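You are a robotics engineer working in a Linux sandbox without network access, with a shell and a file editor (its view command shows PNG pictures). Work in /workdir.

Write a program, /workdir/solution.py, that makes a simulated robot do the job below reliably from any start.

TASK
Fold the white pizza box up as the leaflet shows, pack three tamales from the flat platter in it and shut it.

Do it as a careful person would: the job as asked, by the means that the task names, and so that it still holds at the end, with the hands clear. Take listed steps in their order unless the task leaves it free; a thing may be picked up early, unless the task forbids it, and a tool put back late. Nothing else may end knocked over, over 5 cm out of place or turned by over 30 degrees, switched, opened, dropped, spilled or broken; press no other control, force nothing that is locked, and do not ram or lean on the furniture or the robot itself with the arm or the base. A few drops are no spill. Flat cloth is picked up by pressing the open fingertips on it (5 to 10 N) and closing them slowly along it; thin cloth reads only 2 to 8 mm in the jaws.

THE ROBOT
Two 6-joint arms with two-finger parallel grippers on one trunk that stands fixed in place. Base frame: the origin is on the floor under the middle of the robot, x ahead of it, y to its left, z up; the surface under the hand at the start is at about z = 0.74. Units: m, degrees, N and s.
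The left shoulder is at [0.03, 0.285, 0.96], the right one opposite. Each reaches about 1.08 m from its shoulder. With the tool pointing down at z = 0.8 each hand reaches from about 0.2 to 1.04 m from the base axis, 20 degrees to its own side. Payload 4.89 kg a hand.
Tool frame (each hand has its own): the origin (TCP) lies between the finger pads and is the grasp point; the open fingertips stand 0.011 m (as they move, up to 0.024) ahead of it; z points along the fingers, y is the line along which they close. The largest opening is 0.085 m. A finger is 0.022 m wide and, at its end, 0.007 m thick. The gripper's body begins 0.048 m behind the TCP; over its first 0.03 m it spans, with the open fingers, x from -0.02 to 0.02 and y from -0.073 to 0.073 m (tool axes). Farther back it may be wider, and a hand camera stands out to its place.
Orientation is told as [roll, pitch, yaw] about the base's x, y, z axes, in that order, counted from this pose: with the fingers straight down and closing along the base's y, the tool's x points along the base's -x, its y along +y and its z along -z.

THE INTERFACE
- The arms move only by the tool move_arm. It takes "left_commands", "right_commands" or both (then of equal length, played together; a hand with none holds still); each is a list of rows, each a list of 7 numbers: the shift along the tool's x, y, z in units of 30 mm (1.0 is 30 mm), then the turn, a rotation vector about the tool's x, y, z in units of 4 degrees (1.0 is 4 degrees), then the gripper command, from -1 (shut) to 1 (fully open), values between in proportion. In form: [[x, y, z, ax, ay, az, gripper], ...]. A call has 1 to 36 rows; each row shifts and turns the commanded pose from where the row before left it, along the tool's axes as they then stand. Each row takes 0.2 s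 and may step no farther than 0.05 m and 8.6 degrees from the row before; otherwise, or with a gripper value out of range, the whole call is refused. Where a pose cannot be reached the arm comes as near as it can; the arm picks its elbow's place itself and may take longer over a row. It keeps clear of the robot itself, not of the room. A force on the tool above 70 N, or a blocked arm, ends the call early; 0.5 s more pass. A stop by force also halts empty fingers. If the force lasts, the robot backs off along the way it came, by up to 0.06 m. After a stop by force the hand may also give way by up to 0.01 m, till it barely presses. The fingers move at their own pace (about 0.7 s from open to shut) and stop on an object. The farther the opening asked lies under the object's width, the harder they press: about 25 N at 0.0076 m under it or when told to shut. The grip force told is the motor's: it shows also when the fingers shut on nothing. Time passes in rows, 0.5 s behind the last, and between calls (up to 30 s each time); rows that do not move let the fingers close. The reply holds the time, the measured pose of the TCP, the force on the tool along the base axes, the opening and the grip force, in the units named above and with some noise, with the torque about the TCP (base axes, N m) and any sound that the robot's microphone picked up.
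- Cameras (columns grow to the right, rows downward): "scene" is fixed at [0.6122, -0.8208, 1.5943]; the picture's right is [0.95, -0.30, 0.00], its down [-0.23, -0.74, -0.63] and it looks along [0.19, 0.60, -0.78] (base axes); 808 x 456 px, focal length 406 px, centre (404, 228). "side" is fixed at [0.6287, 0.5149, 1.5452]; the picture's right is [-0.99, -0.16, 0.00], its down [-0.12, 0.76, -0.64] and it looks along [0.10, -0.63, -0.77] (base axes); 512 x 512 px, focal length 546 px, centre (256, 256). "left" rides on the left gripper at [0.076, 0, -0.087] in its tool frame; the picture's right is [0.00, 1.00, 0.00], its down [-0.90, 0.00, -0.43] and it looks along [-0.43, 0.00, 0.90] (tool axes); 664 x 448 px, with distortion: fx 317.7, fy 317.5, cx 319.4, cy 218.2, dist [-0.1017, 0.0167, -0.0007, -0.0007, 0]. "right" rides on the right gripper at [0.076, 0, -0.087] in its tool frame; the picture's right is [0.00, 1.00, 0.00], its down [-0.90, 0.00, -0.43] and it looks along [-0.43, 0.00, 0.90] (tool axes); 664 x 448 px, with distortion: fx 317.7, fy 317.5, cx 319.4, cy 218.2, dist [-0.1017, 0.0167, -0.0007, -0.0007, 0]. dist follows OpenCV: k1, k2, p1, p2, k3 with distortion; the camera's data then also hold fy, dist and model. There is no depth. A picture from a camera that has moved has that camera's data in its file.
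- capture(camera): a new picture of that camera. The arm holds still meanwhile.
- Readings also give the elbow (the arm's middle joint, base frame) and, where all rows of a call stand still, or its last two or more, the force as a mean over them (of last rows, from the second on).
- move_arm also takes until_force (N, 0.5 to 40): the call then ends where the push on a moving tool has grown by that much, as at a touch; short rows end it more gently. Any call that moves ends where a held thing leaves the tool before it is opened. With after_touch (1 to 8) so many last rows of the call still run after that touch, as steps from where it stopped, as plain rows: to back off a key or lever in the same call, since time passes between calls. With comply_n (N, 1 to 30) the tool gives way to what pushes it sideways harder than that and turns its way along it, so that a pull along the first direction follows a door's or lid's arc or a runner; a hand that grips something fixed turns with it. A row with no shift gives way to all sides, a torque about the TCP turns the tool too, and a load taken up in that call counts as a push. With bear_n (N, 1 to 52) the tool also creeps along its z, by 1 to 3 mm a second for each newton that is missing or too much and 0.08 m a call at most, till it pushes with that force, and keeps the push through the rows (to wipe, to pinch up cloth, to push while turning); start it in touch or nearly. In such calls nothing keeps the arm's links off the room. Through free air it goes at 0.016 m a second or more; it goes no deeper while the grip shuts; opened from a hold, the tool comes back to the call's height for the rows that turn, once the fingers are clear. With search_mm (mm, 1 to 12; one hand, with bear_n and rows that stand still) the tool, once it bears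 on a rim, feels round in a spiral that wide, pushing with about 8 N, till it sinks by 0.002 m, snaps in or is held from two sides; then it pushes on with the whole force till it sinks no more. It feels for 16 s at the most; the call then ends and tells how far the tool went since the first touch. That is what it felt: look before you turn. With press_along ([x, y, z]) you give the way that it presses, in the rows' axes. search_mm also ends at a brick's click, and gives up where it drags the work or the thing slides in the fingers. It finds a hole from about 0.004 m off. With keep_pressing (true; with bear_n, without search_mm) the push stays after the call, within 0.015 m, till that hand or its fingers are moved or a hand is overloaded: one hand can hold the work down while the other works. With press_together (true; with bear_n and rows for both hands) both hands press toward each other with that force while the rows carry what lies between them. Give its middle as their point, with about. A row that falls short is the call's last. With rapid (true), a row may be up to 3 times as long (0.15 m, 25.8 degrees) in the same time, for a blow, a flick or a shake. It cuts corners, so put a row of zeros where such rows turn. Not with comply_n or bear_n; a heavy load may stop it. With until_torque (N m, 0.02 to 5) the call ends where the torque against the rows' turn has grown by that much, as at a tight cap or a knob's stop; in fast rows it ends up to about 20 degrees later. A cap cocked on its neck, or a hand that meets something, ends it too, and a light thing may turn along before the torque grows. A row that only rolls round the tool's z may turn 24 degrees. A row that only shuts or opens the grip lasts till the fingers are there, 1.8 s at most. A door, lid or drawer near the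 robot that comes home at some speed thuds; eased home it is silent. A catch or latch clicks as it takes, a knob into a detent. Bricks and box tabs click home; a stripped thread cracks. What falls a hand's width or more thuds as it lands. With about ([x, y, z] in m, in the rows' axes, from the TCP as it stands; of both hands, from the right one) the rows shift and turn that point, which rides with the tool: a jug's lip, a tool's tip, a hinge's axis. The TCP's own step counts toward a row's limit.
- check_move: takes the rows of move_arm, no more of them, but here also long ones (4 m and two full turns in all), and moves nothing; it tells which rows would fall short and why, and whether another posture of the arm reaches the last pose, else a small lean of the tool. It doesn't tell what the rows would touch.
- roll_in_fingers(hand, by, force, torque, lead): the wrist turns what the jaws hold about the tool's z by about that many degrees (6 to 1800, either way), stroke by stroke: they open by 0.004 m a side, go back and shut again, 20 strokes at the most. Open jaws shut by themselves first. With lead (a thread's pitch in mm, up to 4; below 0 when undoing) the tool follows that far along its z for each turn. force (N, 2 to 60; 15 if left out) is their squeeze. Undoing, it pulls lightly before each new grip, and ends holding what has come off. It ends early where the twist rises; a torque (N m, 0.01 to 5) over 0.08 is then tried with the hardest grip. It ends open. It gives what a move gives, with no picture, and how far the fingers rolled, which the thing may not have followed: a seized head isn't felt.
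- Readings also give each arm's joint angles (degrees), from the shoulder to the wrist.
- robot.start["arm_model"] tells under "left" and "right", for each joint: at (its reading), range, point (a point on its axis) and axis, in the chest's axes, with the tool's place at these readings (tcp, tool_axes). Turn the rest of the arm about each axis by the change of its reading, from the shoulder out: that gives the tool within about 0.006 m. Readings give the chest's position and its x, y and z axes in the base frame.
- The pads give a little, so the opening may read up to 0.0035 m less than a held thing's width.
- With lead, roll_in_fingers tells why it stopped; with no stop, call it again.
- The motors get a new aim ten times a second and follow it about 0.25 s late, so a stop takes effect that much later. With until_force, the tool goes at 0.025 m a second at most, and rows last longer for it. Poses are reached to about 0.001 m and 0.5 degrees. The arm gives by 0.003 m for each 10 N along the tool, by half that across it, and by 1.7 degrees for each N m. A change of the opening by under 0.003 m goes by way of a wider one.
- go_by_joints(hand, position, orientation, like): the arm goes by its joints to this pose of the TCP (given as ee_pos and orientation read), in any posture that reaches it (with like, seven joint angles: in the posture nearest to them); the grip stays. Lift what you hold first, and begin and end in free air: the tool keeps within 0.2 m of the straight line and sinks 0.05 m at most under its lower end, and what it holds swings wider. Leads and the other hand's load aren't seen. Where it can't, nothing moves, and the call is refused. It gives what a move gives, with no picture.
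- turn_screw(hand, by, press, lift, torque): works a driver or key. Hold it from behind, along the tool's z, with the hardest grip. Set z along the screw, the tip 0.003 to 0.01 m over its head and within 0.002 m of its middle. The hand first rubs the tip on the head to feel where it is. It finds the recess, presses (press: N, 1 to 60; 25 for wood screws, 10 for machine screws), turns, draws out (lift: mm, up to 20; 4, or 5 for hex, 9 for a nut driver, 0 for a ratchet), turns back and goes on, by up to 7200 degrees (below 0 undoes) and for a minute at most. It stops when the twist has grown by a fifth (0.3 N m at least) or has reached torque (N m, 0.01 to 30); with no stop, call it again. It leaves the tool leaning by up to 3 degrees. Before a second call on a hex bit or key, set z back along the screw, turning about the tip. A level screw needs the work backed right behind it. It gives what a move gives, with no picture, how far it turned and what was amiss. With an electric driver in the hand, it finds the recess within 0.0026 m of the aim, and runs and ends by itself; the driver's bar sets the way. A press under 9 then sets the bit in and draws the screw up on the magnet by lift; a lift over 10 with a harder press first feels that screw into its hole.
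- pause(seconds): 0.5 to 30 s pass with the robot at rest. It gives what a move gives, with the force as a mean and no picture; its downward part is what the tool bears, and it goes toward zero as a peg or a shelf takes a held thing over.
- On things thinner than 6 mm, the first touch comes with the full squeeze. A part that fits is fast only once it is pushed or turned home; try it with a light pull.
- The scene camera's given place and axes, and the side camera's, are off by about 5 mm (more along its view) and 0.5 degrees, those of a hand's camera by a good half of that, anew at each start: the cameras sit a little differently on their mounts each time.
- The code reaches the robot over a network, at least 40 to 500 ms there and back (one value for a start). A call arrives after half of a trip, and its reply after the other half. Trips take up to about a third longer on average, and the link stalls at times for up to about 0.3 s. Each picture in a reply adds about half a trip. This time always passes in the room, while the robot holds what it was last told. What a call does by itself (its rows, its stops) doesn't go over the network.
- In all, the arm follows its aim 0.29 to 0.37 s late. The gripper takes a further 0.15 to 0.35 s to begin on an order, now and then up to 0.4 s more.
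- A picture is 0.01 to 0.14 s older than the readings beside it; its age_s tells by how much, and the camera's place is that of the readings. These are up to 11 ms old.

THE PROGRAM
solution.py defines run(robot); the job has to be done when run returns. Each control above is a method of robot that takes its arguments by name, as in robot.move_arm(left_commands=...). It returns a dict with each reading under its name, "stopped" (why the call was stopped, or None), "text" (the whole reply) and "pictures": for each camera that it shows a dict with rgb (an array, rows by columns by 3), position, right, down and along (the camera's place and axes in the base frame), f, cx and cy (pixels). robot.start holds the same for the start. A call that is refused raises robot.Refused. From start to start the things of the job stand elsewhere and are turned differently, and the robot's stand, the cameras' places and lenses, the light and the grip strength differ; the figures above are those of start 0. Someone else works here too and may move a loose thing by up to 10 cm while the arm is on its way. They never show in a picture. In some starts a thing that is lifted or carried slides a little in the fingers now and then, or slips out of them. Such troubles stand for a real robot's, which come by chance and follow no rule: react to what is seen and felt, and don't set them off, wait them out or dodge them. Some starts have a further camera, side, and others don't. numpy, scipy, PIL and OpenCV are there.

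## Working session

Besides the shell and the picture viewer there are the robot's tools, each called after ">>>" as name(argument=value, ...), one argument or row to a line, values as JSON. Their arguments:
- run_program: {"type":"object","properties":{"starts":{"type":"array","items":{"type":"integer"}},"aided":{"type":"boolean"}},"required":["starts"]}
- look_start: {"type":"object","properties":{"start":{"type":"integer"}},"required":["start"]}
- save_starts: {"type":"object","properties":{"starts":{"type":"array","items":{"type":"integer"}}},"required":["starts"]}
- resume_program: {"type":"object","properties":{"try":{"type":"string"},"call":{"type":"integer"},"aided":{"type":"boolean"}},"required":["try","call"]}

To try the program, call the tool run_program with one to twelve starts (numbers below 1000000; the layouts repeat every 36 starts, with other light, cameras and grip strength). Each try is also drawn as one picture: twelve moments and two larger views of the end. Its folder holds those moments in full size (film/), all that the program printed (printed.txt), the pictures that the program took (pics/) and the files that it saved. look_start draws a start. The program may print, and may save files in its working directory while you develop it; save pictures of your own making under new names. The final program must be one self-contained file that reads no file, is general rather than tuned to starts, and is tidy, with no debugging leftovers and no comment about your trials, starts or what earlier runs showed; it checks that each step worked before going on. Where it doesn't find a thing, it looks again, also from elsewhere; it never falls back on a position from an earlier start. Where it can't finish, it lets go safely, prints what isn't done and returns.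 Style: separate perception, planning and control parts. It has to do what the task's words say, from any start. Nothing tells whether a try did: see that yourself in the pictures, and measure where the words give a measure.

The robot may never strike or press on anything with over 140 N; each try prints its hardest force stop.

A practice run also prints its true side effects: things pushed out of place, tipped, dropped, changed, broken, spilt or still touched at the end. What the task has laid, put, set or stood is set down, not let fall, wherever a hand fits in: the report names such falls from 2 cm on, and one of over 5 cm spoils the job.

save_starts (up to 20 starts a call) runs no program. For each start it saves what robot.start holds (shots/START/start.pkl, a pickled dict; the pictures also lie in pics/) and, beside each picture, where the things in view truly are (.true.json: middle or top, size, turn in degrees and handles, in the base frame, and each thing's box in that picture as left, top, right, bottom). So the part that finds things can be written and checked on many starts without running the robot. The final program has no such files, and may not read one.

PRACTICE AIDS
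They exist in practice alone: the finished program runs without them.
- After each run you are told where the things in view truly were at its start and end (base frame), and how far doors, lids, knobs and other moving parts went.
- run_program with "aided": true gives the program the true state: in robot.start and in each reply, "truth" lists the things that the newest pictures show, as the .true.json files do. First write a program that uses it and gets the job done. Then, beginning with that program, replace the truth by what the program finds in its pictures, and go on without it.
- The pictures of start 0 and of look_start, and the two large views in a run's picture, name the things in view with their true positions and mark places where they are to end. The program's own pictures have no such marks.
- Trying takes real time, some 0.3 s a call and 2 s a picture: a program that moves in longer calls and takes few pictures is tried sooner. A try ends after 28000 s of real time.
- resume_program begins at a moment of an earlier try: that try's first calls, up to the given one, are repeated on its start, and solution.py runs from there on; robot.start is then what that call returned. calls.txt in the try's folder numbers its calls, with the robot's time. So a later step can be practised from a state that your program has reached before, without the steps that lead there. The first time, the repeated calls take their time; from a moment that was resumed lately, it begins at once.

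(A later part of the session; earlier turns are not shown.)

```bash
cd /workdir && cat src/d_planning.py src/e_control.py
```

```text
# ======================================================================== planning

ARM_BASES = {"left": np.array([0.06, 0.42, 0.96]), "right": np.array([0.06, -0.42, 0.96])}
HOVER = 80.0
TAMALE_SLOTS = (-43.0, 8.0, 59.0)


def reach_to_spare(hand, pose):
    """How much farther (mm) the arm could stretch at a pose."""
    position, axes, _ = pose
    wrist = position - axes[:, 2] * 0.242 - ARM_BASES[hand]
    plane = np.arctan2(wrist[1], wrist[0]) + np.sign(ARM_BASES[hand][1]) * np.arcsin(0.1333 / np.hypot(*wrist[:2]))
    ahead = np.array([np.cos(plane), np.sin(plane), 0.0])
    link = unit(np.cross(np.cross(UP, ahead), axes[:, 2]))
    joint = wrist - 0.0997 * link * np.sign(link @ ahead)
    return 1000 * (0.8172 - np.hypot(joint @ ahead, joint[2]))


def reaching_lean(hand, poses_with, leans):
    """The first of the leans with which the hand reaches all its poses."""
    for lean in leans:
        if min(reach_to_spare(hand, pose) for pose in poses_with(lean)) > 8:
            return lean
    raise Trouble(f"out of the {hand} hand's reach")


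def overview(number=0, box_y=-0.2):
    """Poses from which the left camera sees the platter and the right one the box; each number gives others."""
    x, y, lean = ((0.72, 0.2, 8), (0.76, 0.08, -8), (0.76, 0.33, -8))[number % 3]
    room = Frame([0, 0, NOMINAL_HEIGHT], 0)
    return {"left": room.hand(1000 * x, 1000 * y, 370, (lean, 0), (-1, 0), MAX_OPENING),
            "right": room.hand(1000 * x, 1000 * min(box_y - 0.05, y - 0.33), 370, (lean, 0), (-1, 0), MAX_OPENING)}


def side_views(middle, apart):
    """Poses, so many mm apart, from which the two cameras look at a point of the table from opposite sides."""
    room = Frame([0.7, np.clip(middle[1], -0.32, 0.0), middle[2]], 0)
    return {hand: room.hand(0, apart / 2 * side, 250, (0, 5 * side), (0, side), MAX_OPENING)
            for hand, side in zip(HANDS, (1, -1))}


def way_out(hand, pose):
    """Back along the fingers, then out to the hand's own side and up."""
    position, axes, opening = pose
    side = np.sign(ARM_BASES[hand][1])
    way = [pose]
    if position[2] < NOMINAL_HEIGHT + 0.26:
        backed = [(position - axes[:, 2] * mm / 1000, axes, opening) for mm in (75, 50, 25)]
        way = [next((pose for pose in backed if reach_to_spare(hand, pose) > 3), pose)]
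        way.append((way[0][0] + (-0.05, 0.08 * side, 0.06), axes, opening))
    y = way[-1][0][1]
    return way + [(np.array([0.66, np.clip(y, 0.15, 0.45) if side > 0 else np.clip(y, -0.65, -0.3), 1.08]), axes, opening)]


def work_place(frame, edge, platter, is_locked):
    """Where the box is folded: square to the table, its near side over the edge, in both hands' reach."""
    near = Plan(frame).near
    areas = [(-120, 120, -140, 400), (-165, 165, 140, 330)] if is_locked else \
            [(-110, 110, -240, 400), (-165, 165, -180, 330), (35 * near - 40, 35 * near + 40, -300, 0)]
    for y in np.arange(-0.235 if near < 0 else -0.08 if is_locked else -0.165, -0.3, -0.005):
        place = Frame([edge + 0.1, y, frame.origin[2]], 90 + 90 * near)
        u, v, _ = place.local(platter).T
        if not any(np.any((u0 < u) & (u < u1) & (v0 < v) & (v < v1)) for u0, u1, v0, v1 in areas):
            break
    return place


def next_stop(frame, goal, platter):
    """Where to slide the box next: to the goal or, if it would brush the platter, away from that first."""
    def brushed(stop):
        frames = [a.toward(b, t) for a, b in ((frame, stop), (stop, goal)) for t in np.linspace(0.1, 1, 10)]
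        return sum(np.sum(BLANK.panel_at(f.local(platter)[:, :2] * 0.97) >= 0) for f in frames)

    stops = [Frame(frame.origin + (dx, dy, 0), frame.yaw) for dx, dy in ((0, -0.03), (-0.03, -0.03), (0, -0.06))]
    best = min(stops, key=brushed)
    return best if brushed(best) + 10 < brushed(frame.toward(goal, 0.5)) else goal


class Plan:
    """The hands' poses for the steps of the job, with the box where it now lies."""

    def __init__(self, frame):
        self.frame = frame
        self.near = 1 if frame.axes[0, 0] < 0 else -1
        self.front_hand, self.lid_hand = HANDS[::self.near]
        self.homeward = (self.near, 0)

    def hand_at(self, end):
        return self.lid_hand if end > 0 else self.front_hand

    def leans(self, hand, lean=(0, 0)):
        toward_base = unit(self.frame.local(ARM_BASES[hand])[:2])
        return [lean + toward_base * extra for extra in range(0, 31, 3)]

    def holder(self, hand, v, lean, u=0.0, frames=()):
        """Gives the pose of a hand that holds the card down at u, v, for any height of its fingertips."""
        def pose(z, frame=self.frame, tilt=None):
            tilt = chosen if tilt is None else tilt
            spot = (u, v) + np.tan(np.radians(tilt)) * max(0.0, z - CARD)
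            return frame.low_hand(*spot, z, tilt, (0, np.sign(lean)))

        chosen = reaching_lean(hand, lambda tilt: [pose(z, f, tilt) for z in (HOVER, -20) for f in (self.frame, *frames)],
                               self.leans(hand, (0, lean)))
        return pose

    def draggers(self, edge, goal):
        """Holders on the floor and on the lid, both well over the table."""
        def across(v):
            return np.clip((self.frame.point((0, v, 0))[0] - edge - 0.06) * 1000, -50, 0) * self.near

        return {hand: self.holder(hand, v, lean, across(v), [goal])
                for hand, v, lean in ((self.front_hand, -30, -24), (self.lid_hand, 205, 15))}

    def ear_way(self, side, end, peak):
        """Round behind an ear, in with it to `peak` degrees, and back out."""
        def way(lean):
            poses = []
            for angle in [*np.arange(-20, peak - 8, 20), peak, 120, 100, 80, 60]:
                standoff = 1.5 + HALF_FINGER * abs(cosd(angle)) + 9 * abs(sind(angle)) + 18 * (angle < 0)
                spot = ((SIDE_HINGE + 1, EAR_HINGE) + 42 * heading(angle + 90) + standoff * heading(angle)) * (side, end)
                inside = np.clip((angle - 100) / 40, 0, 1)
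                tilt = lean - (inside * side * max(0, 10 + side * lean[0]), 0)
                poses.append((*(spot - np.tan(np.radians(tilt)) * 12 * (1 - inside)), 22 - 13 * inside, tilt))
            poses = [(*poses[0][:2], HOVER, poses[0][3]), *poses, (*poses[-1][:2], HOVER, poses[-1][3])]
            return [self.frame.hand(*pose, self.homeward) for pose in poses]

        poses = way(reaching_lean(self.hand_at(end), way, self.leans(self.hand_at(end))))
        return poses[:-5], poses[-5:]

    def roller(self, v, z, lean=0.0, opening=45.0):
        """The front hand with the outside of its inner fingertip at v, z; the other finger backs the wall."""
        spot = (v, z) - (opening / 2 + FINGER_THICK) * heading(lean)
        return self.frame.hand(35 * self.near, *spot, (0, -lean), self.homeward, opening)

    def front_way(self):
        """Under the lifted front, up with it, and over to roll its inner wall down."""
        def under(angle, radius, lean, opening):
            return self.roller(*((-END_HINGE, 0) + radius * heading(180 - angle)), lean, opening)

        approach = [under(28, FRONT_LENGTH + 28, 20, 0), under(6, FRONT_LENGTH + 12, 40, 0)]
        rise = [under(a, np.interp(a, (45, 89), (92, 100)), np.interp(a, (45, 89), (40, 0)), np.interp(a, (35, 75), (0, 45)))
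                for a in (7, *range(12, 85, 6), 89)]
        roll = [self.roller(-93 + (53 - a / 5) * sind(a), 55 + (53 - a / 5) * cosd(a) + 1.5 * sind(a))
                for a in range(10, 91, 10)]
        tuck = [self.roller(v, z) for v, z in ((-58, 50), (-59, 44), (-61, 38), (-63, 30))]
        return approach, rise, [self.roller(-93, 105)], roll + tuck

    def astride_front(self, opening, z, across=35.0, v=-88.2):
        return self.frame.hand(across * self.near, v, z, camera=self.homeward, opening=opening)

    def astride_side(self, opening, z):
        return self.frame.hand((SIDE_HINGE + 1) * self.near, 30 * self.near, z, camera=(0, self.near), opening=opening)

    def over_front(self, z, v=-86.0):
        """The lid hand on the far half of the front wall's top, nearer to the middle where reach demands."""
        def pose(lean, z=z, v=v):
            return self.frame.hand((1.5 * lean[1] - 105) * self.near, v, z, (lean[0] * self.near, lean[1]), (0, 1))

        return pose(reaching_lean(self.lid_hand, lambda lean: [pose(lean, 85, -86)], [(-5, 29), (0, 33), (0, 37), (3, 39)]))

    def parked(self, hand):
        """Beyond the hand's own end of the box, looking at it."""
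        end = 1 if hand == self.lid_hand else -1
        return self.frame.hand(0, 50 + 290 * end, 150, (0, 10 * end), (0, end))

    def astride_wing(self, back, lid, opening, off=0.0):
        """The lid hand over the near wing, `off` mm short of it, for these angles of back wall and lid."""
        slope = back + lid
        spot = ((END_HINGE, 1.5) + heading(back) * (WALL + min(1.5, back / 6)) + heading(slope) * 95
                + heading(slope + 90) * 24 + heading(slope + 45) * off)
        lean = (-4 * cosd(45) / cosd(45 - slope) * self.near, 45 - slope)
        return self.frame.hand((WING_HINGE - 1.6 - off * 0.05) * self.near, *spot, lean, (0, 1), opening)

    def behind(self, v, z):
        return self.frame.hand(0, v, z, (0, 40), (0, 1))

    def on_lid(self, back, lid, radius):
        """The lid hand on the outside of the lid, `radius` from its crease, for these angles of back wall and lid."""
        slope = back + lid
        standoff = 1.5 + HALF_FINGER * abs(sind(slope - 140))
        return self.behind(*((END_HINGE, 1.5) + WALL * heading(back) + radius * heading(slope) + standoff * heading(slope - 90)))

    def backstop(self, gap, z=35.0):
        return self.behind(END_HINGE + 1.5 + HALF_FINGER * cosd(40) + gap, z)

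    def on_flap(self, lid, flap, dv=0.0, dz=0.0):
        """The front hand on the outside of the flap, with the back wall upright."""
        slope = 90 + lid + flap
        spot = ((END_HINGE, WALL + 1.5) + LID_LENGTH * heading(90 + lid) + 24 * heading(slope)
                + 1.5 * heading(slope - 90) - HALF_FINGER * heading(16) + (dv, dz))
        return self.frame.hand(0, *spot, (0, -16), (0, -1))

    def slot(self, v):
        return Frame(self.frame.point((0, v, 0)), self.frame.yaw + 90 - 90 * self.near)


class Fold:
    """Poses for lifting a flat panel by its edge and folding it over, while the other hand holds the card down."""

    def __init__(self, plan, panel):
        self.frame = plan.frame
        if panel in ("front", "flap"):
            end = 1 if panel == "flap" else -1
            self.crease, self.width, v, lean = (FLAP_HINGE, FLAP_WIDTH, 215, -28) if end > 0 else (END_HINGE, FRONT_LENGTH, 15, 24)
            self.outward = self.camera = np.array([0, end])
            self.middle = self.along = np.zeros(2)
            self.pusher, self.holding = plan.hand_at(end), plan.hand_at(-end)
        else:
            self.crease, self.width, middle = (SIDE_HINGE, SIDE_WIDTH, 0) if panel[0] == "side" else (WING_HINGE, WING_WIDTH, 238)
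            self.outward, self.camera = np.array([panel[1], 0]), plan.homeward
            self.middle, self.along = np.array([0, middle]), np.array([0, plan.near])
            self.pusher, self.holding = "right", "left"
            v, lean = middle - 35 * plan.near, -28 * plan.near
        self.holder = plan.holder(self.holding, v, lean)

    def pose(self, out, z, along=0.0):
        """The pushing finger with its side `out` mm outside of the crease."""
        spot = self.middle + self.outward * (self.crease + out + HALF_FINGER) + self.along * along
        return self.frame.hand(*spot, z, camera=self.camera)

    def beside(self, z):
        return self.pose(self.width + 7, z)

    def lift_way(self, edge):
        """Press against the cut edge, carry it up by friction, and let it go."""
        is_long = self.width > 100
        radius, top = self.width - (5.5 if is_long else 8), 54 if is_long else 56
        depth = -6 if self.pose(radius - HALF_FINGER, 0)[0][0] < edge - 0.008 else -2
        lift = [self.pose(self.width + 4, depth), self.pose(radius, depth), self.pose(radius, depth)]
        lift += [self.pose(radius * cosd(a), depth + radius * sind(a)) for a in np.linspace(0, top, 9)]
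        if is_long:
            return lift, [self.pose(self.width - 22, 0.75 * self.width), self.pose(self.width - 30, 125)]
        return lift, [self.pose(self.width - 12, self.width - 7, 15), self.pose(self.width + 10, 28, 35)]

    def fold_way(self, peak):
        """In under the lifted edge, over to `peak` degrees, and back."""
        height = min(32, self.width - 15)

        def over(angle):
            return self.pose(*((0, 1.5) + (height + 2) * heading(angle) + 1.5 * heading(angle - 90)), 35)

        there = [self.pose(self.width + 10, 28, 35), self.pose(self.width + 6, 3, 35)]
        there += [self.pose(self.width * cosd(a) + 1.5 * sind(a), np.clip(self.width * sind(a) - 15, 3, height), 35)
                  for a in range(20, 91, 10)]
        there += [over(a) for a in np.linspace(90, peak, 8)[1:]]
        back = [over(a) for a in (140, 120, 100, 75) if 0.6 * peak < a < peak]
        return there, back + [self.pose(30, 40, 35), self.pose(40, HOVER, 35)]


class Grip:
    """Poses of the left hand for taking a tamale and laying it down elsewhere, leaning only as reach demands."""

    def __init__(self, tamale, slot):
        toward_base = tamale.local(ARM_BASES["left"])[:2]
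        self.tamale = Frame(tamale.origin, tamale.yaw + 180 * (toward_base[0] < 0))
        side = np.sign(toward_base[0] * toward_base[1])
        leans = sorted(((along, side * across) for along in range(0, 34, 3) for across in range(0, 25, 3)),
                       key=lambda lean: lean[0] + 3 * abs(lean[1]))
        self.lean = reaching_lean("left", lambda lean: [self.taking(z, 0, lean) for z in (10, HOVER)]
                                  + [self.laying(slot, z, 0, lean) for z in (10, HOVER)], leans)

    def taking(self, z, opening, lean=None):
        """The fingers, if shut on the tamale, would reach down to z."""
        return (*self.tamale.low_hand(0, 0, z, lean or self.lean, opening=TAMALE[1])[:2], opening)

    def laying(self, slot, z, opening, lean=None):
        return (*slot.low_hand(0, 0, z, (min(25, (lean or self.lean)[0]), 0), opening=TAMALE[1])[:2], opening)


# ========================================================================= control

def between(start, goal, count):
    """Poses at even steps from one pose to another."""
    swing = Rotation.from_matrix(start[1].T @ goal[1]).as_rotvec()
    return [(start[0] + (goal[0] - start[0]) * t, start[1] @ Rotation.from_rotvec(swing * t).as_matrix(), goal[2])
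            for t in np.arange(1, count + 1) / count]


class Arms:
    """Moves both hands through poses given in the base frame."""

    ROWS_PER_CALL = 36
    STIFFNESS = 1.65  # N per mm

    def __init__(self, robot):
        self.robot = robot
        self.reading, self.clicks = robot.start, 0
        self.aim = {h: (*self.measured(h), self.opening(h)) for h in HANDS}

    def measured(self, hand):
        axes = Rotation.from_euler("xyz", self.reading[hand + "_orientation"], degrees=True)
        return np.array(self.reading[hand + "_ee_pos"]), axes.as_matrix() @ TOOL_DOWN

    def opening(self, hand):
        return 1000 * self.reading[hand + "_opening"]

    def force(self, hand):
        return np.array(self.reading[hand + "_ft_force"])

    def adopt(self, hand):
        """Count further rows from where the hand really is."""
        self.aim[hand] = (*self.measured(hand), self.aim[hand][2])

    def wait(self, seconds):
        self._note(self.robot.pause(seconds=seconds))

    def raised(self, hand, mm):
        position, axes, opening = self.aim[hand]
        return position + UP * mm / 1000, axes, opening

    def go(self, hand, *poses, exact=False, **options):
        return self.move({hand: list(poses)}, exact=[hand] if exact else [], **options)

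    def travel(self, goals):
        """Both hands go straight through free air, and arrive together."""
        count = max(len(self._subdivide(hand, [goal], 40.0, False)) for hand, goal in goals.items())
        self.move({hand: between(self.aim[hand], goal, count) for hand, goal in goals.items()})

    def descend(self, goals):
        """The hands come down to poses at which they should touch nothing yet."""
        if self.move({hand: [goal] for hand, goal in goals.items()}, step=10, exact=goals, until_force=8):
            raise Trouble("a hand met something on the way down")

    def press(self, hand, pose_at, force):
        """From just over the card, goes on through the poses given for each height till the hand presses with that force."""
        self.go(hand, pose_at(CARD - 0.7 * force / self.STIFFNESS), step=2.5)
        self.go(hand, self.raised(hand, -np.clip((force - self.force(hand)[2]) / 2.2, -5, 8)), step=1.5)

    def move(self, ways, step=45.0, exact=(), carrying=False, **options):
        """Play the hands' lists of poses together, in rows of at most `step` mm.

        Long rows end a millimetre or two off, so the hands named in `exact` end with short ones.
        Returns whether a touch asked for with until_force ended the move.
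        """
        steps = step if isinstance(step, dict) else dict.fromkeys(ways, step)
        paths = {h: self._subdivide(h, poses, steps[h], h in exact) for h, poses in ways.items()}
        if self._play(paths, carrying, options):
            return True
        astray = [h for h in ways if h in exact and np.linalg.norm(self.force(h)) < 2.5
                  and np.linalg.norm(self.measured(h)[0] - self.aim[h][0]) > 0.0014]
        if astray:
            goals = {h: self.aim[h] for h in astray}
            self.aim.update({h: (self.measured(h)[0], *goals[h][1:]) for h in astray})
            self._play({h: self._subdivide(h, [goals[h]], 3.0, True) for h in astray}, carrying, {})
        return False

    def _note(self, reply):
        self.reading = reply
        self.clicks += str(reply.get("heard")).count("click")

    def _play(self, paths, carrying, options):
        count = max(map(len, paths.values()))
        paths = {h: path + path[-1:] * (count - len(path)) for h, path in paths.items()}
        for first in range(0, count, self.ROWS_PER_CALL):
            part = {h: path[first:first + self.ROWS_PER_CALL] for h, path in paths.items()}
            self._note(self.robot.move_arm(**{h + "_commands": self._rows(h, path) for h, path in part.items()}, **options))
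            self.aim.update({h: path[-1] for h, path in part.items()})
            stopped = self.reading["stopped"] or self._fell_short()
            if not stopped:
                continue
            wanted = dict(self.aim)
            for hand in HANDS:
                self.adopt(hand)
            if "until_force" in options and "as was asked" in stopped:
                return True
            if "left the tool" not in stopped or carrying:
                raise Trouble(stopped)
            row = min(count - 1, first + int(re.search(r"row (\d+)", stopped).group(1)))
            rest = {h: paths[h][row:] if h in paths else [wanted[h]] for h in HANDS}
            return self._play({h: self._subdivide(h, path[:1], 3.0, False) + path[1:] for h, path in rest.items()},
                              carrying, options)
        return False

    def _fell_short(self):
        return next((f"{key}: {text}" for key, text in self.reading.items()
                     if isinstance(text, str) and key != "text" and "short by" in text), None)

    def _subdivide(self, hand, poses, step, exact, step_degrees=8.4):
        path = []
        for start, goal in zip([self.aim[hand], *poses], poses):
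            swing = np.degrees(Rotation.from_matrix(start[1].T @ goal[1]).magnitude())
            count = max(0.5, 1000 * np.linalg.norm(goal[0] - start[0]) / step, swing / step_degrees)
            path += between(start, goal, int(np.ceil(count - 1e-6)))
        if exact:
            position = path[-1][0]
            back = next((p - position for p, _, _ in [self.aim[hand], *path][::-1]
                         if np.linalg.norm(p - position) > 0.001), UP * 0.002)
            back *= min(1.0, 0.004 / np.linalg.norm(back))
            path[-1:] = [(position + back * t, *path[-1][1:]) for t in (1.0, 0.75, 0.5, 0.25, 0.0)]
        return path

    def _rows(self, hand, path):
        position, axes, _ = self.aim[hand]
        rows = []
        for goal, goal_axes, opening in path:
            shift = axes.T @ (goal - position) / 0.03
            swing = Rotation.from_matrix(axes.T @ goal_axes).as_rotvec(degrees=True) / 4
            grip = np.clip(2 * opening / MAX_OPENING - 1, -1, 1)
            rows.append([float(x) for x in (*shift, *swing, grip)])
            position, axes = goal, goal_axes
        return rows
```

```bash
cd /workdir && cat src/f_job.py
```

```text
# ========================================================================= the job

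SINGLE, DOUBLE = (1.5, 5.5), (7.0, 13.0)  # what the jaws read on one layer of card and on the rolled wall
LOCKED = {"front": 90, "top": 92, "inner": 88, **{name: 90 for name in PANELS if name[0] in ("side", "ear")}}
FRONT_ANYHOW = [{"front": a, "top": c, "inner": c} for a in range(0, 93, 4) for c in range(0, 91, 10)]
LID_ANYHOW = ([{"back": b, "lid": a} for b in range(0, 40, 3) for a in range(0, 41, 8)]
              + [{"back": b, "lid": a} for b in range(40, 91, 7) for a in range(0, 97, 4)])


class Job:
    """The steps of the job.  Each one looks before it acts, checks what it did and can be taken again."""

    ATTEMPTS = 5

    def __init__(self, robot):
        self.robot = robot
        self.arms = Arms(robot)
        self.eyes = Eyes(robot, self.arms)
        self.is_surveyed = self.is_locked = False
        self.carried = None

    @property
    def plan(self):
        return Plan(self.eyes.box.frame)

    def angle(self, name):
        return self.eyes.box.angles[name]

    def steps(self):
        return [
            ("finding the box", self.survey),
            ("folding up the near side", lambda: self.fold(("side", self.plan.near), 161, 81)),
            ("folding up the far side", lambda: self.fold(("side", -self.plan.near), 161, 81)),
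            ("folding in the back ears", lambda: self.fold_ears(1, 160, 86)),
            ("folding in the front ears", lambda: self.fold_ears(-1, 159, 83)),
            ("locking the front wall", self.lock_front),
            ("folding up the near wing", lambda: self.fold(("wing", self.plan.near), 165, 90)),
            ("folding up the far wing", lambda: self.fold(("wing", -self.plan.near), 165, 90)),
            ("folding up the flap", lambda: self.fold("flap", 92, 38)),
            ("packing the first tamale", lambda: self.pack(1)),
            ("packing the second tamale", lambda: self.pack(2)),
            ("packing the third tamale", lambda: self.pack(3)),
            ("shutting the box", self.shut),
        ]

    def do(self):
        """Returns the steps that aren't done."""
        steps = self.steps()
        for number, (words, step) in enumerate(steps):
            if not self.persist(words, step):
                return [words for words, _ in steps[number:]]
        return []

    def persist(self, words, step):
        for attempt in range(self.ATTEMPTS):
            try:
                if attempt:
                    self.let_go()
                    if self.is_surveyed:
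                        self.look_over()
                    else:
                        self.arms.travel(overview(attempt))
                elif not self.is_surveyed:
                    self.arms.travel(overview())
                step()
                return True
            except (Trouble, self.robot.Refused) as trouble:
                print(f"Trouble in {words}: {trouble}")
        return False

    def let_go(self):
        """Lays down what is carried, opens any pinch and takes both hands clear of the table."""
        arms = self.arms
        for hand in HANDS:
            arms.adopt(hand)
        if self.carried and arms.opening("left") > 25:
            grip, self.carried = self.carried, None
            arms.go("left", arms.raised("left", 25), grip.taking(HOVER, 0), step=20)
            self.lower(lambda z: grip.taking(z, 0))
            self.release()
        self.carried = None
        pinching = [hand for hand in HANDS if arms.aim[hand][2] + 1.5 < arms.opening(hand)]
        if pinching:
            arms.move({hand: [(*arms.aim[hand][:2], max(30, arms.opening(hand) + 8))] * 4 for hand in pinching})
        ways = {hand: way_out(hand, arms.aim[hand]) for hand in HANDS}
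        arms.move({hand: way[:1] for hand, way in ways.items()}, step=15)
        arms.move({hand: way[1:] for hand, way in ways.items()})

    # ---- looking

    def survey(self):
        """Finds the blank and the table's edge and height, and learns where the cameras sit."""
        arms, eyes = self.arms, self.eyes
        views = eyes.discover()
        arms.travel(side_views(eyes.box.frame.point((0, 80, 0)), 380))
        views += eyes.take()
        eyes.calibrate(views)
        plan = self.plan

        def feeler(z):
            return plan.frame.hand(20 * plan.near, 60 * plan.near, z, camera=plan.homeward)

        arms.travel({"left": plan.holder("left", -50 * plan.near, -28 * plan.near)(HOVER), "right": feeler(HOVER)})
        views += eyes.take()
        eyes.calibrate(views)
        arms.go("right", feeler(16), step=20)
        if not arms.go("right", feeler(-15), step=1.2, until_force=4):
            raise Trouble("the table isn't felt")
        height = arms.measured("right")[0][2] - tip_ahead(0) - CARD / 1000
        arms.go("right", feeler(HOVER))
        eyes.calibrate(views + eyes.take(), height)
        self.is_surveyed = True

    def look(self):
        """Finds the box anew from where the hands are; it must lie about where they expect it."""
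        before = self.eyes.box.frame
        self.eyes.track(self.eyes.take())
        if not before.is_near(self.eyes.box.frame, 15, 5):
            raise Trouble("the box has moved")

    def look_over(self, first=0):
        """Finds box and platter from above, if need be from elsewhere; returns the views."""
        eyes = self.eyes
        for number in range(first, first + 3):
            self.arms.travel(overview(number, eyes.box.frame.origin[1]))
            views = eyes.take()
            try:
                eyes.track(views, **({"reach": 240, "swing": 70} if number > first else {}))
            except Trouble:
                continue
            eyes.platter = find_platter(views, eyes.height, eyes.edge)
            return views
        raise Trouble("the box isn't found")

    # ---- placing the box

    def place_box(self):
        """Brings the box to where it is worked on, unless it lies there.  A flat blank need only come near."""
        eyes = self.eyes
        is_flat = self.angle(("side", self.plan.near)) < 65
        for _ in range(3 if is_flat else 6):
            goal = work_place(eyes.box.frame, eyes.edge, eyes.platter, self.is_locked)
            if eyes.box.frame.is_near(goal, *((60, 15) if is_flat else (16, 4))):
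                return
            (self.drag_box if is_flat else self.carry_box)(next_stop(eyes.box.frame, goal, eyes.platter))
        if not is_flat:
            raise Trouble("the box doesn't come to its place")

    def drag_box(self, goal):
        """Slides the flat blank under two pressing hands; it lags behind them."""
        arms, eyes = self.arms, self.eyes
        arms.travel({hand: holder(HOVER) for hand, holder in self.plan.draggers(eyes.edge, goal).items()})
        self.look()
        start = eyes.box.frame
        end = start.toward(goal, 1.15, 1.25)
        holders = self.plan.draggers(eyes.edge, end)
        count = int(max(np.linalg.norm(start.local(end.origin)) / 8, abs(wrap(end.yaw - start.yaw)) / 2)) + 1
        frames = [start.toward(end, t) for t in np.arange(1, count + 1) / count]
        arms.descend({hand: holder(10) for hand, holder in holders.items()})
        arms.move({hand: [holder(-6)] for hand, holder in holders.items()}, step=4)
        eyes.expect(frame=start.toward(goal, 0.8))
        arms.move({hand: [holder(-6, frame) for frame in frames + [end]] for hand, holder in holders.items()})
        arms.move({hand: [holder(10, end), holder(HOVER, end)] for hand, holder in holders.items()})
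        eyes.track(eyes.take())

    def carry_box(self, goal):
        """Slides the box along by its front wall or, while that isn't locked, by its near side."""
        hand, astride, thickness = (self.plan.front_hand, Plan.astride_front, DOUBLE) if self.is_locked else \
                                   ("right", Plan.astride_side, SINGLE)
        self.arms.travel({hand: astride(self.plan, 36, HOVER + 20), OTHER[hand]: self.plan.parked(OTHER[hand])})
        self.look()
        self.arms.descend({hand: astride(self.plan, 36, 29)})
        self.pinch({hand: (astride(self.plan, 0, 29), thickness)})
        self.slide_box(goal, hand, astride, 29)

    def slide_box(self, goal, hand, astride, z):
        """Takes the wall that the hand holds to its place and lets it go."""
        start, plan = self.eyes.box.frame, Plan(goal)
        self.eyes.expect(frame=goal, unsure=self.eyes.unsure)
        self.arms.move({hand: [astride(Plan(start.toward(goal, t)), 0, z) for t in np.linspace(0.1, 1, 10)],
                        OTHER[hand]: [plan.parked(OTHER[hand])]}, step=12)
        self.arms.go(hand, *[astride(plan, 36, z)] * 4, astride(plan, 36, HOVER + 30))
        self.eyes.track(self.eyes.take())

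    def pinch(self, grips):
        """Shuts the hands; each must then hold card of about the thickness given."""
        self.arms.move({hand: [pose] * 4 for hand, (pose, _) in grips.items()})
        for hand, (_, (thinnest, thickest)) in grips.items():
            if not thinnest < self.arms.opening(hand) < thickest:
                raise Trouble(f"the {hand} hand holds {self.arms.opening(hand):.0f} mm, which isn't the card")

    # ---- folding

    def lift_edge(self, panel):
        """Holds the card down and lifts a panel's edge till a finger fits under it."""
        arms, fold = self.arms, Fold(self.plan, panel)
        arms.travel({fold.holding: fold.holder(HOVER), fold.pusher: fold.beside(HOVER)})
        self.look()
        fold = Fold(self.plan, panel)
        is_flat = self.angle(panel) < 9
        arms.descend({fold.holding: fold.holder(10), fold.pusher: fold.beside(12 if is_flat else 50)})
        arms.press(fold.holding, fold.holder, 26)
        for _ in range(4):
            if self.angle(panel) >= 9:
                return
            fold = Fold(self.plan, panel)
            lift, release = fold.lift_way(self.eyes.edge)
            self.eyes.expect(unsure=[sweep(panel, 0, 60)])
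            arms.go(fold.pusher, fold.beside(12), step=25, exact=True)
            arms.go(fold.pusher, *lift, step=4 if panel == "front" else 3)
            arms.go(fold.pusher, *release, step=25)
            self.look()
        raise Trouble("the edge doesn't lift")

    def fold(self, panel, peak, least):
        """Folds a panel over so far that it springs back to `least` degrees or more."""
        arms = self.arms
        self.place_box()
        for extra in (0, 4, 7):
            if self.angle(panel) >= least:
                return
            self.lift_edge(panel)
            fold = Fold(self.plan, panel)
            there, back = fold.fold_way(peak + extra)
            ears = {name: -15 for name, (parent, *_) in PANELS.items() if parent == panel}
            self.eyes.expect({panel: least + 4, **ears}, [sweep(panel, 0, 120)])
            arms.go(fold.pusher, *there)
            arms.wait(1 if panel == "flap" else 5 + extra)
            arms.go(fold.pusher, *back)
            arms.go(fold.holding, fold.holder(8), fold.holder(HOVER))
            self.look()
        if self.angle(panel) < least - 4:
            raise Trouble(f"it springs back to {self.angle(panel):.0f} degrees")

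    def fold_ears(self, end, peak, least):
        """Folds the two ears of an end in; one that stood out would jam the wall that comes up behind it."""
        for side in (self.plan.near, -self.plan.near):
            ear = ("ear", side, end)
            for extra in (0, 4, 7):
                if self.angle(ear) < least:
                    self.place_box()
                    self.fold_ear(side, end, peak + extra)
            if self.angle(ear) < least - 8:
                raise Trouble(f"an ear springs back to {self.angle(ear):.0f} degrees")

    def fold_ear(self, side, end, peak):
        arms, ear = self.arms, ("ear", side, end)
        pusher, holding = self.plan.hand_at(end), self.plan.hand_at(-end)
        arms.travel({holding: self.plan.holder(holding, -15 * end, -24 * end)(HOVER),
                     pusher: self.plan.ear_way(side, end, peak)[0][0]})
        self.look()
        holder = self.plan.holder(holding, -15 * end, -24 * end)
        there, back = self.plan.ear_way(side, end, peak)
        arms.descend({holding: holder(10), pusher: there[1]})
        arms.press(holding, holder, 20)
        self.eyes.expect({ear: 90}, [sweep(ear, -30, 100)])
        arms.go(pusher, *there[2:], step=30)
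        arms.wait(4)
        arms.go(pusher, *back)
        arms.go(holding, holder(8), holder(HOVER))
        self.look()

    def lock_front(self):
        """Raises the front wall, rolls it over the ears and presses its tabs into their slots."""
        if self.angle("front") < 80:
            self.place_box()
            self.lift_edge("front")
            approach, rise, upright, roll = self.plan.front_way()
            self.eyes.expect(unsure=[FRONT_ANYHOW])
            for poses, step in ((approach, 45), (rise, 15), (upright, 2), (roll, 4)):
                self.arms.go(self.plan.front_hand, *poses, step=step)
            self.eyes.expect({**LOCKED, "front": 88, "top": 97, "inner": 40})
            try:
                self.eyes.track(self.eyes.take())
            finally:
                self.eyes.expect(LOCKED, [FRONT_ANYHOW])
            z = self.seat_tabs()
            goal = work_place(self.eyes.box.frame, self.eyes.edge, self.eyes.platter, True)
            self.slide_box(goal, self.plan.front_hand, Plan.astride_front, z)
        if self.angle("front") < 80:
            raise Trouble("the front wall springs open")
        self.eyes.expect(LOCKED)
        self.eyes.fixed, self.is_locked = set(LOCKED), True

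    def seat_tabs(self):
        """Pinches the rolled wall shut and presses it down till it clicks; returns the height of the pinch."""
        arms, plan = self.arms, self.plan
        front, presser = plan.front_hand, plan.lid_hand
        closing = [(opening, z) for opening, z in ((26, 18), (22, 19.5), (18, 21), (14, 22.5), (10, 24), (4, 24)) for _ in "12"]
        arms.clicks = 0
        for attempt in range(3):
            for _ in range(3):
                arms.go(front, *(plan.astride_front(*grip) for grip in [(36, 24), (34, 19), (30, 17), (30, 17), *closing]), step=4)
                if arms.opening(front) < 12:
                    break
            if arms.opening(front) < 7:
                raise Trouble("the front wall isn't rolled over")
            if attempt == 0:
                arms.go(presser, arms.raised(presser, 25), step=10)
                arms.go(presser, plan.over_front(95, 15))
            arms.go(presser, plan.over_front(80), plan.over_front(68), exact=True)
            for top, z in ((52, 24), (45, 21), (39, 18), (33, 15)):
                is_home = arms.clicks >= 2
                arms.move({presser: [plan.over_front(top)], front: [plan.astride_front(7, z)]}, {presser: 2, front: 1})
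                if is_home:
                    break
            arms.go(presser, plan.over_front(68), step=8)
            if arms.clicks >= 2:
                break
        arms.go(presser, plan.over_front(90), plan.over_front(110, 40), plan.parked(presser))
        return z + 1

    # ---- packing

    def pack(self, count):
        """Lays tamales in the box till `count` of them lie side by side in it."""
        for _ in range(5):
            free, tamale = self.take_stock(count)
            if tamale is None:
                return
            v = min(free, key=lambda v: abs(v - self.plan.frame.local(tamale.origin)[1]) if self.is_inside(tamale) else v)
            self.lay(self.pick(tamale, v), v)
        raise Trouble("the tamales don't come to lie in their places")

    def is_inside(self, tamale):
        return np.all(np.abs(self.plan.frame.local(tamale.origin)[:2]) < SIDE_HINGE)

    def take_stock(self, count):
        """The free slots and the tamale to take next; None if enough are packed."""
        for number in range(3):
            views = self.look_over(number)
            before = self.eyes.box.frame
            self.place_box()
            if self.eyes.box.frame is not before:
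                views = self.look_over(number)
            free, others = list(TAMALE_SLOTS), []
            for tamale in find_tamales(views, self.eyes.box, self.eyes.edge):
                u, v, _ = self.plan.frame.local(tamale.origin)
                slot = min(TAMALE_SLOTS, key=lambda slot: abs(slot - v))
                if slot in free and abs(u) < 15 and abs(v - slot) < 12 and abs(wrap(2 * (tamale.yaw - self.plan.frame.yaw))) < 24:
                    free.remove(slot)
                else:
                    others.append(tamale)
            if not free or len(TAMALE_SLOTS) - len(free) >= count and not any(map(self.is_inside, others)):
                return free, None
            if others:
                return free, min(others, key=lambda tamale: np.linalg.norm(self.plan.frame.local(tamale.origin)))
        raise Trouble("no tamale is seen")

    def pick(self, tamale, v):
        arms, eyes = self.arms, self.eyes
        opening = 47 if self.is_inside(tamale) else 60
        for _ in range(4):
            grip = Grip(tamale, self.plan.slot(v))
            arms.travel({"left": grip.taking(HOVER, opening), "right": self.plan.parked("right")})
            seen = find_tamales(eyes.take(["left"]), eyes.box, eyes.edge, tamale.origin)
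            if not seen:
                raise Trouble("the tamale isn't seen from near")
            tamale = min(seen, key=lambda other: np.linalg.norm(other.origin - tamale.origin))
            tamale = Frame(tamale.origin, grip.tamale.yaw + wrap(2 * (tamale.yaw - grip.tamale.yaw)) / 2)
            if tamale.is_near(grip.tamale, 10, 8):
                break
        grip = Grip(tamale, self.plan.slot(v))
        arms.go("left", grip.taking(HOVER, opening), grip.taking(55, opening), step=15, exact=True)
        if arms.go("left", grip.taking(10.5, opening), step=4, until_force=6):
            raise Trouble("a finger met something on the way down")
        self.carried = grip
        arms.go("left", *[grip.taking(10.5, 0)] * 4)
        if not 30 < arms.opening("left") < 46:
            raise Trouble("the tamale isn't in the fingers")
        arms.go("left", grip.taking(HOVER, 0), step=15, carrying=True)
        return grip

    def lay(self, grip, v):
        arms = self.arms
        arms.go("left", grip.laying(self.plan.slot(v), HOVER, 0), step=25, carrying=True)
        self.look()
        slot = self.plan.slot(v)
        arms.go("left", grip.laying(slot, HOVER, 0), grip.laying(slot, HOVER - 10, 0), step=5, exact=True, carrying=True)
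        if self.lower(lambda z: grip.laying(slot, z, 0)) > 25:
            raise Trouble("the tamale rests on something")
        self.carried = None
        self.release()

    def lower(self, pose_at):
        """Lowers the tamale till it rests; returns the height at which it does."""
        arms = self.arms
        if not arms.go("left", pose_at(20), step=5, until_force=5, carrying=True):
            arms.go("left", pose_at(-4), step=2, until_force=4, carrying=True)
        return 1000 * (arms.measured("left")[0] - pose_at(0)[0])[2]

    def release(self):
        arms = self.arms
        position, axes, _ = arms.aim["left"]
        arms.go("left", *[(position, axes, arms.opening("left") + 7)] * 4)
        arms.go("left", arms.raised("left", 30), step=6)
        arms.go("left", arms.raised("left", 45))

    # ---- shutting

    def is_shut(self):
        return self.angle("back") > 80 and self.angle("back") + self.angle("lid") > 174

    def shut(self):
        if self.is_shut():
            return
        if self.angle("back") < 80 or self.angle("lid") < 76:
            self.place_box()
            self.raise_lid()
            self.tuck_flap()
        for _ in range(2):
            self.press_lid()
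            if self.is_shut():
                return
            if self.angle("lid") < 76:
                break
        raise Trouble("the lid doesn't stay shut")

    def raise_lid(self):
        """Holds the front wall and, by the near wing, creases the back wall so that a finger gets under the lid."""
        arms, front, hand = self.arms, self.plan.front_hand, self.plan.lid_hand
        is_low = self.angle("back") < 14
        arms.travel({front: self.plan.astride_front(40, 90, -30),
                     hand: self.plan.astride_wing(self.angle("back"), self.angle("lid"), 40, 90) if is_low else self.plan.behind(380, 260)})
        self.look()
        plan, back, lid = self.plan, self.angle("back"), self.angle("lid")
        grips = {front: (plan.astride_front(0, 29, -30), DOUBLE)}
        if is_low:
            grips[hand] = (plan.astride_wing(back, lid, 0), SINGLE)
        arms.descend({holding: (*pose[:2], 40) for holding, (pose, _) in grips.items()})
        self.pinch(grips)
        if is_low:
            self.eyes.expect({"back": 20, "lid": 0}, [LID_ANYHOW])
            arms.go(hand, *(plan.astride_wing(a, lid * (72 - a) / (72 - back), 0) for a in np.linspace(back, 72, 19)), step=12)
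            arms.go(hand, *(plan.astride_wing(a, 0, 0) for a in range(66, 33, -6)), *[plan.astride_wing(34, 0, 40)] * 4,
                    plan.astride_wing(34, 0, 40, 70), step=30)
            self.look()
            if self.angle("back") < 14:
                raise Trouble("the back wall doesn't come up")
            arms.go(hand, plan.behind(300, 230))

    def tuck_flap(self):
        """Swings the lid over, and bends its flap in behind the front wall while the back wall is backed."""
        arms, plan = self.arms, self.plan
        front, lid = plan.front_hand, plan.lid_hand
        self.eyes.expect(unsure=[LID_ANYHOW])
        arms.go(lid, plan.behind(380, 140), plan.behind(380, 60), plan.behind(335, 30))
        arms.go(lid, *(plan.on_lid(a, 0, 150 + a / 9) for a in range(12, 91, 6)), step=25)
        arms.go(lid, plan.on_lid(90, 5, 160), plan.on_lid(90, 10, 160), step=15)
        arms.go(front, *[plan.astride_front(36, 29, -30)] * 3, plan.astride_front(36, 66, -30, -92),
                plan.astride_front(36, 80, -30, -170), plan.on_flap(58, 50, -70))
        arms.go(lid, *(plan.on_lid(90, a, 160 - a / 2) for a in range(15, 61, 3)), step=15)
        self.eyes.expect({"back": 90, "lid": 60})
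        try:
            self.look()
        finally:
            self.eyes.expect(unsure=[LID_ANYHOW])
        plan = self.plan
        arms.go(front, plan.on_flap(60, 50, -40, 30), plan.on_flap(60, 50, 0, 20), plan.on_flap(60, 50), step=20, exact=True)
        arms.go(front, plan.on_flap(62, 58), step=3)
        arms.go(lid, arms.raised(lid, 25), plan.backstop(40, 110), plan.backstop(30), plan.backstop(0), step=30, exact=True)
        arms.go(front, *(plan.on_flap(np.interp(a, (58, 85, 104), (62, 68, 71)), a, (a - 58) / 11.5)
                         for a in np.linspace(58, 104, 9)[1:]), plan.on_flap(79, 104, 4), step=3)
        if np.linalg.norm(arms.force(front)) > 15:
            raise Trouble("the lid jams")
        arms.go(lid, plan.backstop(30), plan.backstop(30, 100))

    def press_lid(self):
        arms, plan = self.arms, self.plan
        front, lid = plan.front_hand, plan.lid_hand
        self.eyes.expect({"back": 90, "lid": 92, "flap": 88}, [LID_ANYHOW])
        arms.go(lid, plan.on_lid(90, 60, 120), plan.on_lid(90, 76, 120), step=30, exact=True)
        arms.go(lid, plan.on_lid(90, 80, 120), step=2)
        if arms.aim[front][0][2] < self.eyes.height + 0.13:
            arms.go(front, plan.on_flap(79, 104, -15), plan.on_flap(79, 104, -50, 30), step=10)
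        arms.go(lid, plan.on_lid(90, 86, 120), plan.on_lid(90, 92, 120), step=3)
        arms.go(lid, arms.raised(lid, 10), arms.raised(lid, 100), step=20)
        arms.travel(side_views(plan.frame.origin, 240))
        arms.wait(3)
        self.look()


def run(robot):
    job = Job(robot)
    undone = job.do()
    try:
        job.let_go()
    except (Trouble, robot.Refused) as trouble:
        print(f"Trouble in taking the hands clear: {trouble}")
    print("Not done: " + "; ".join(undone) if undone else "The box is folded, packed and shut.")
```

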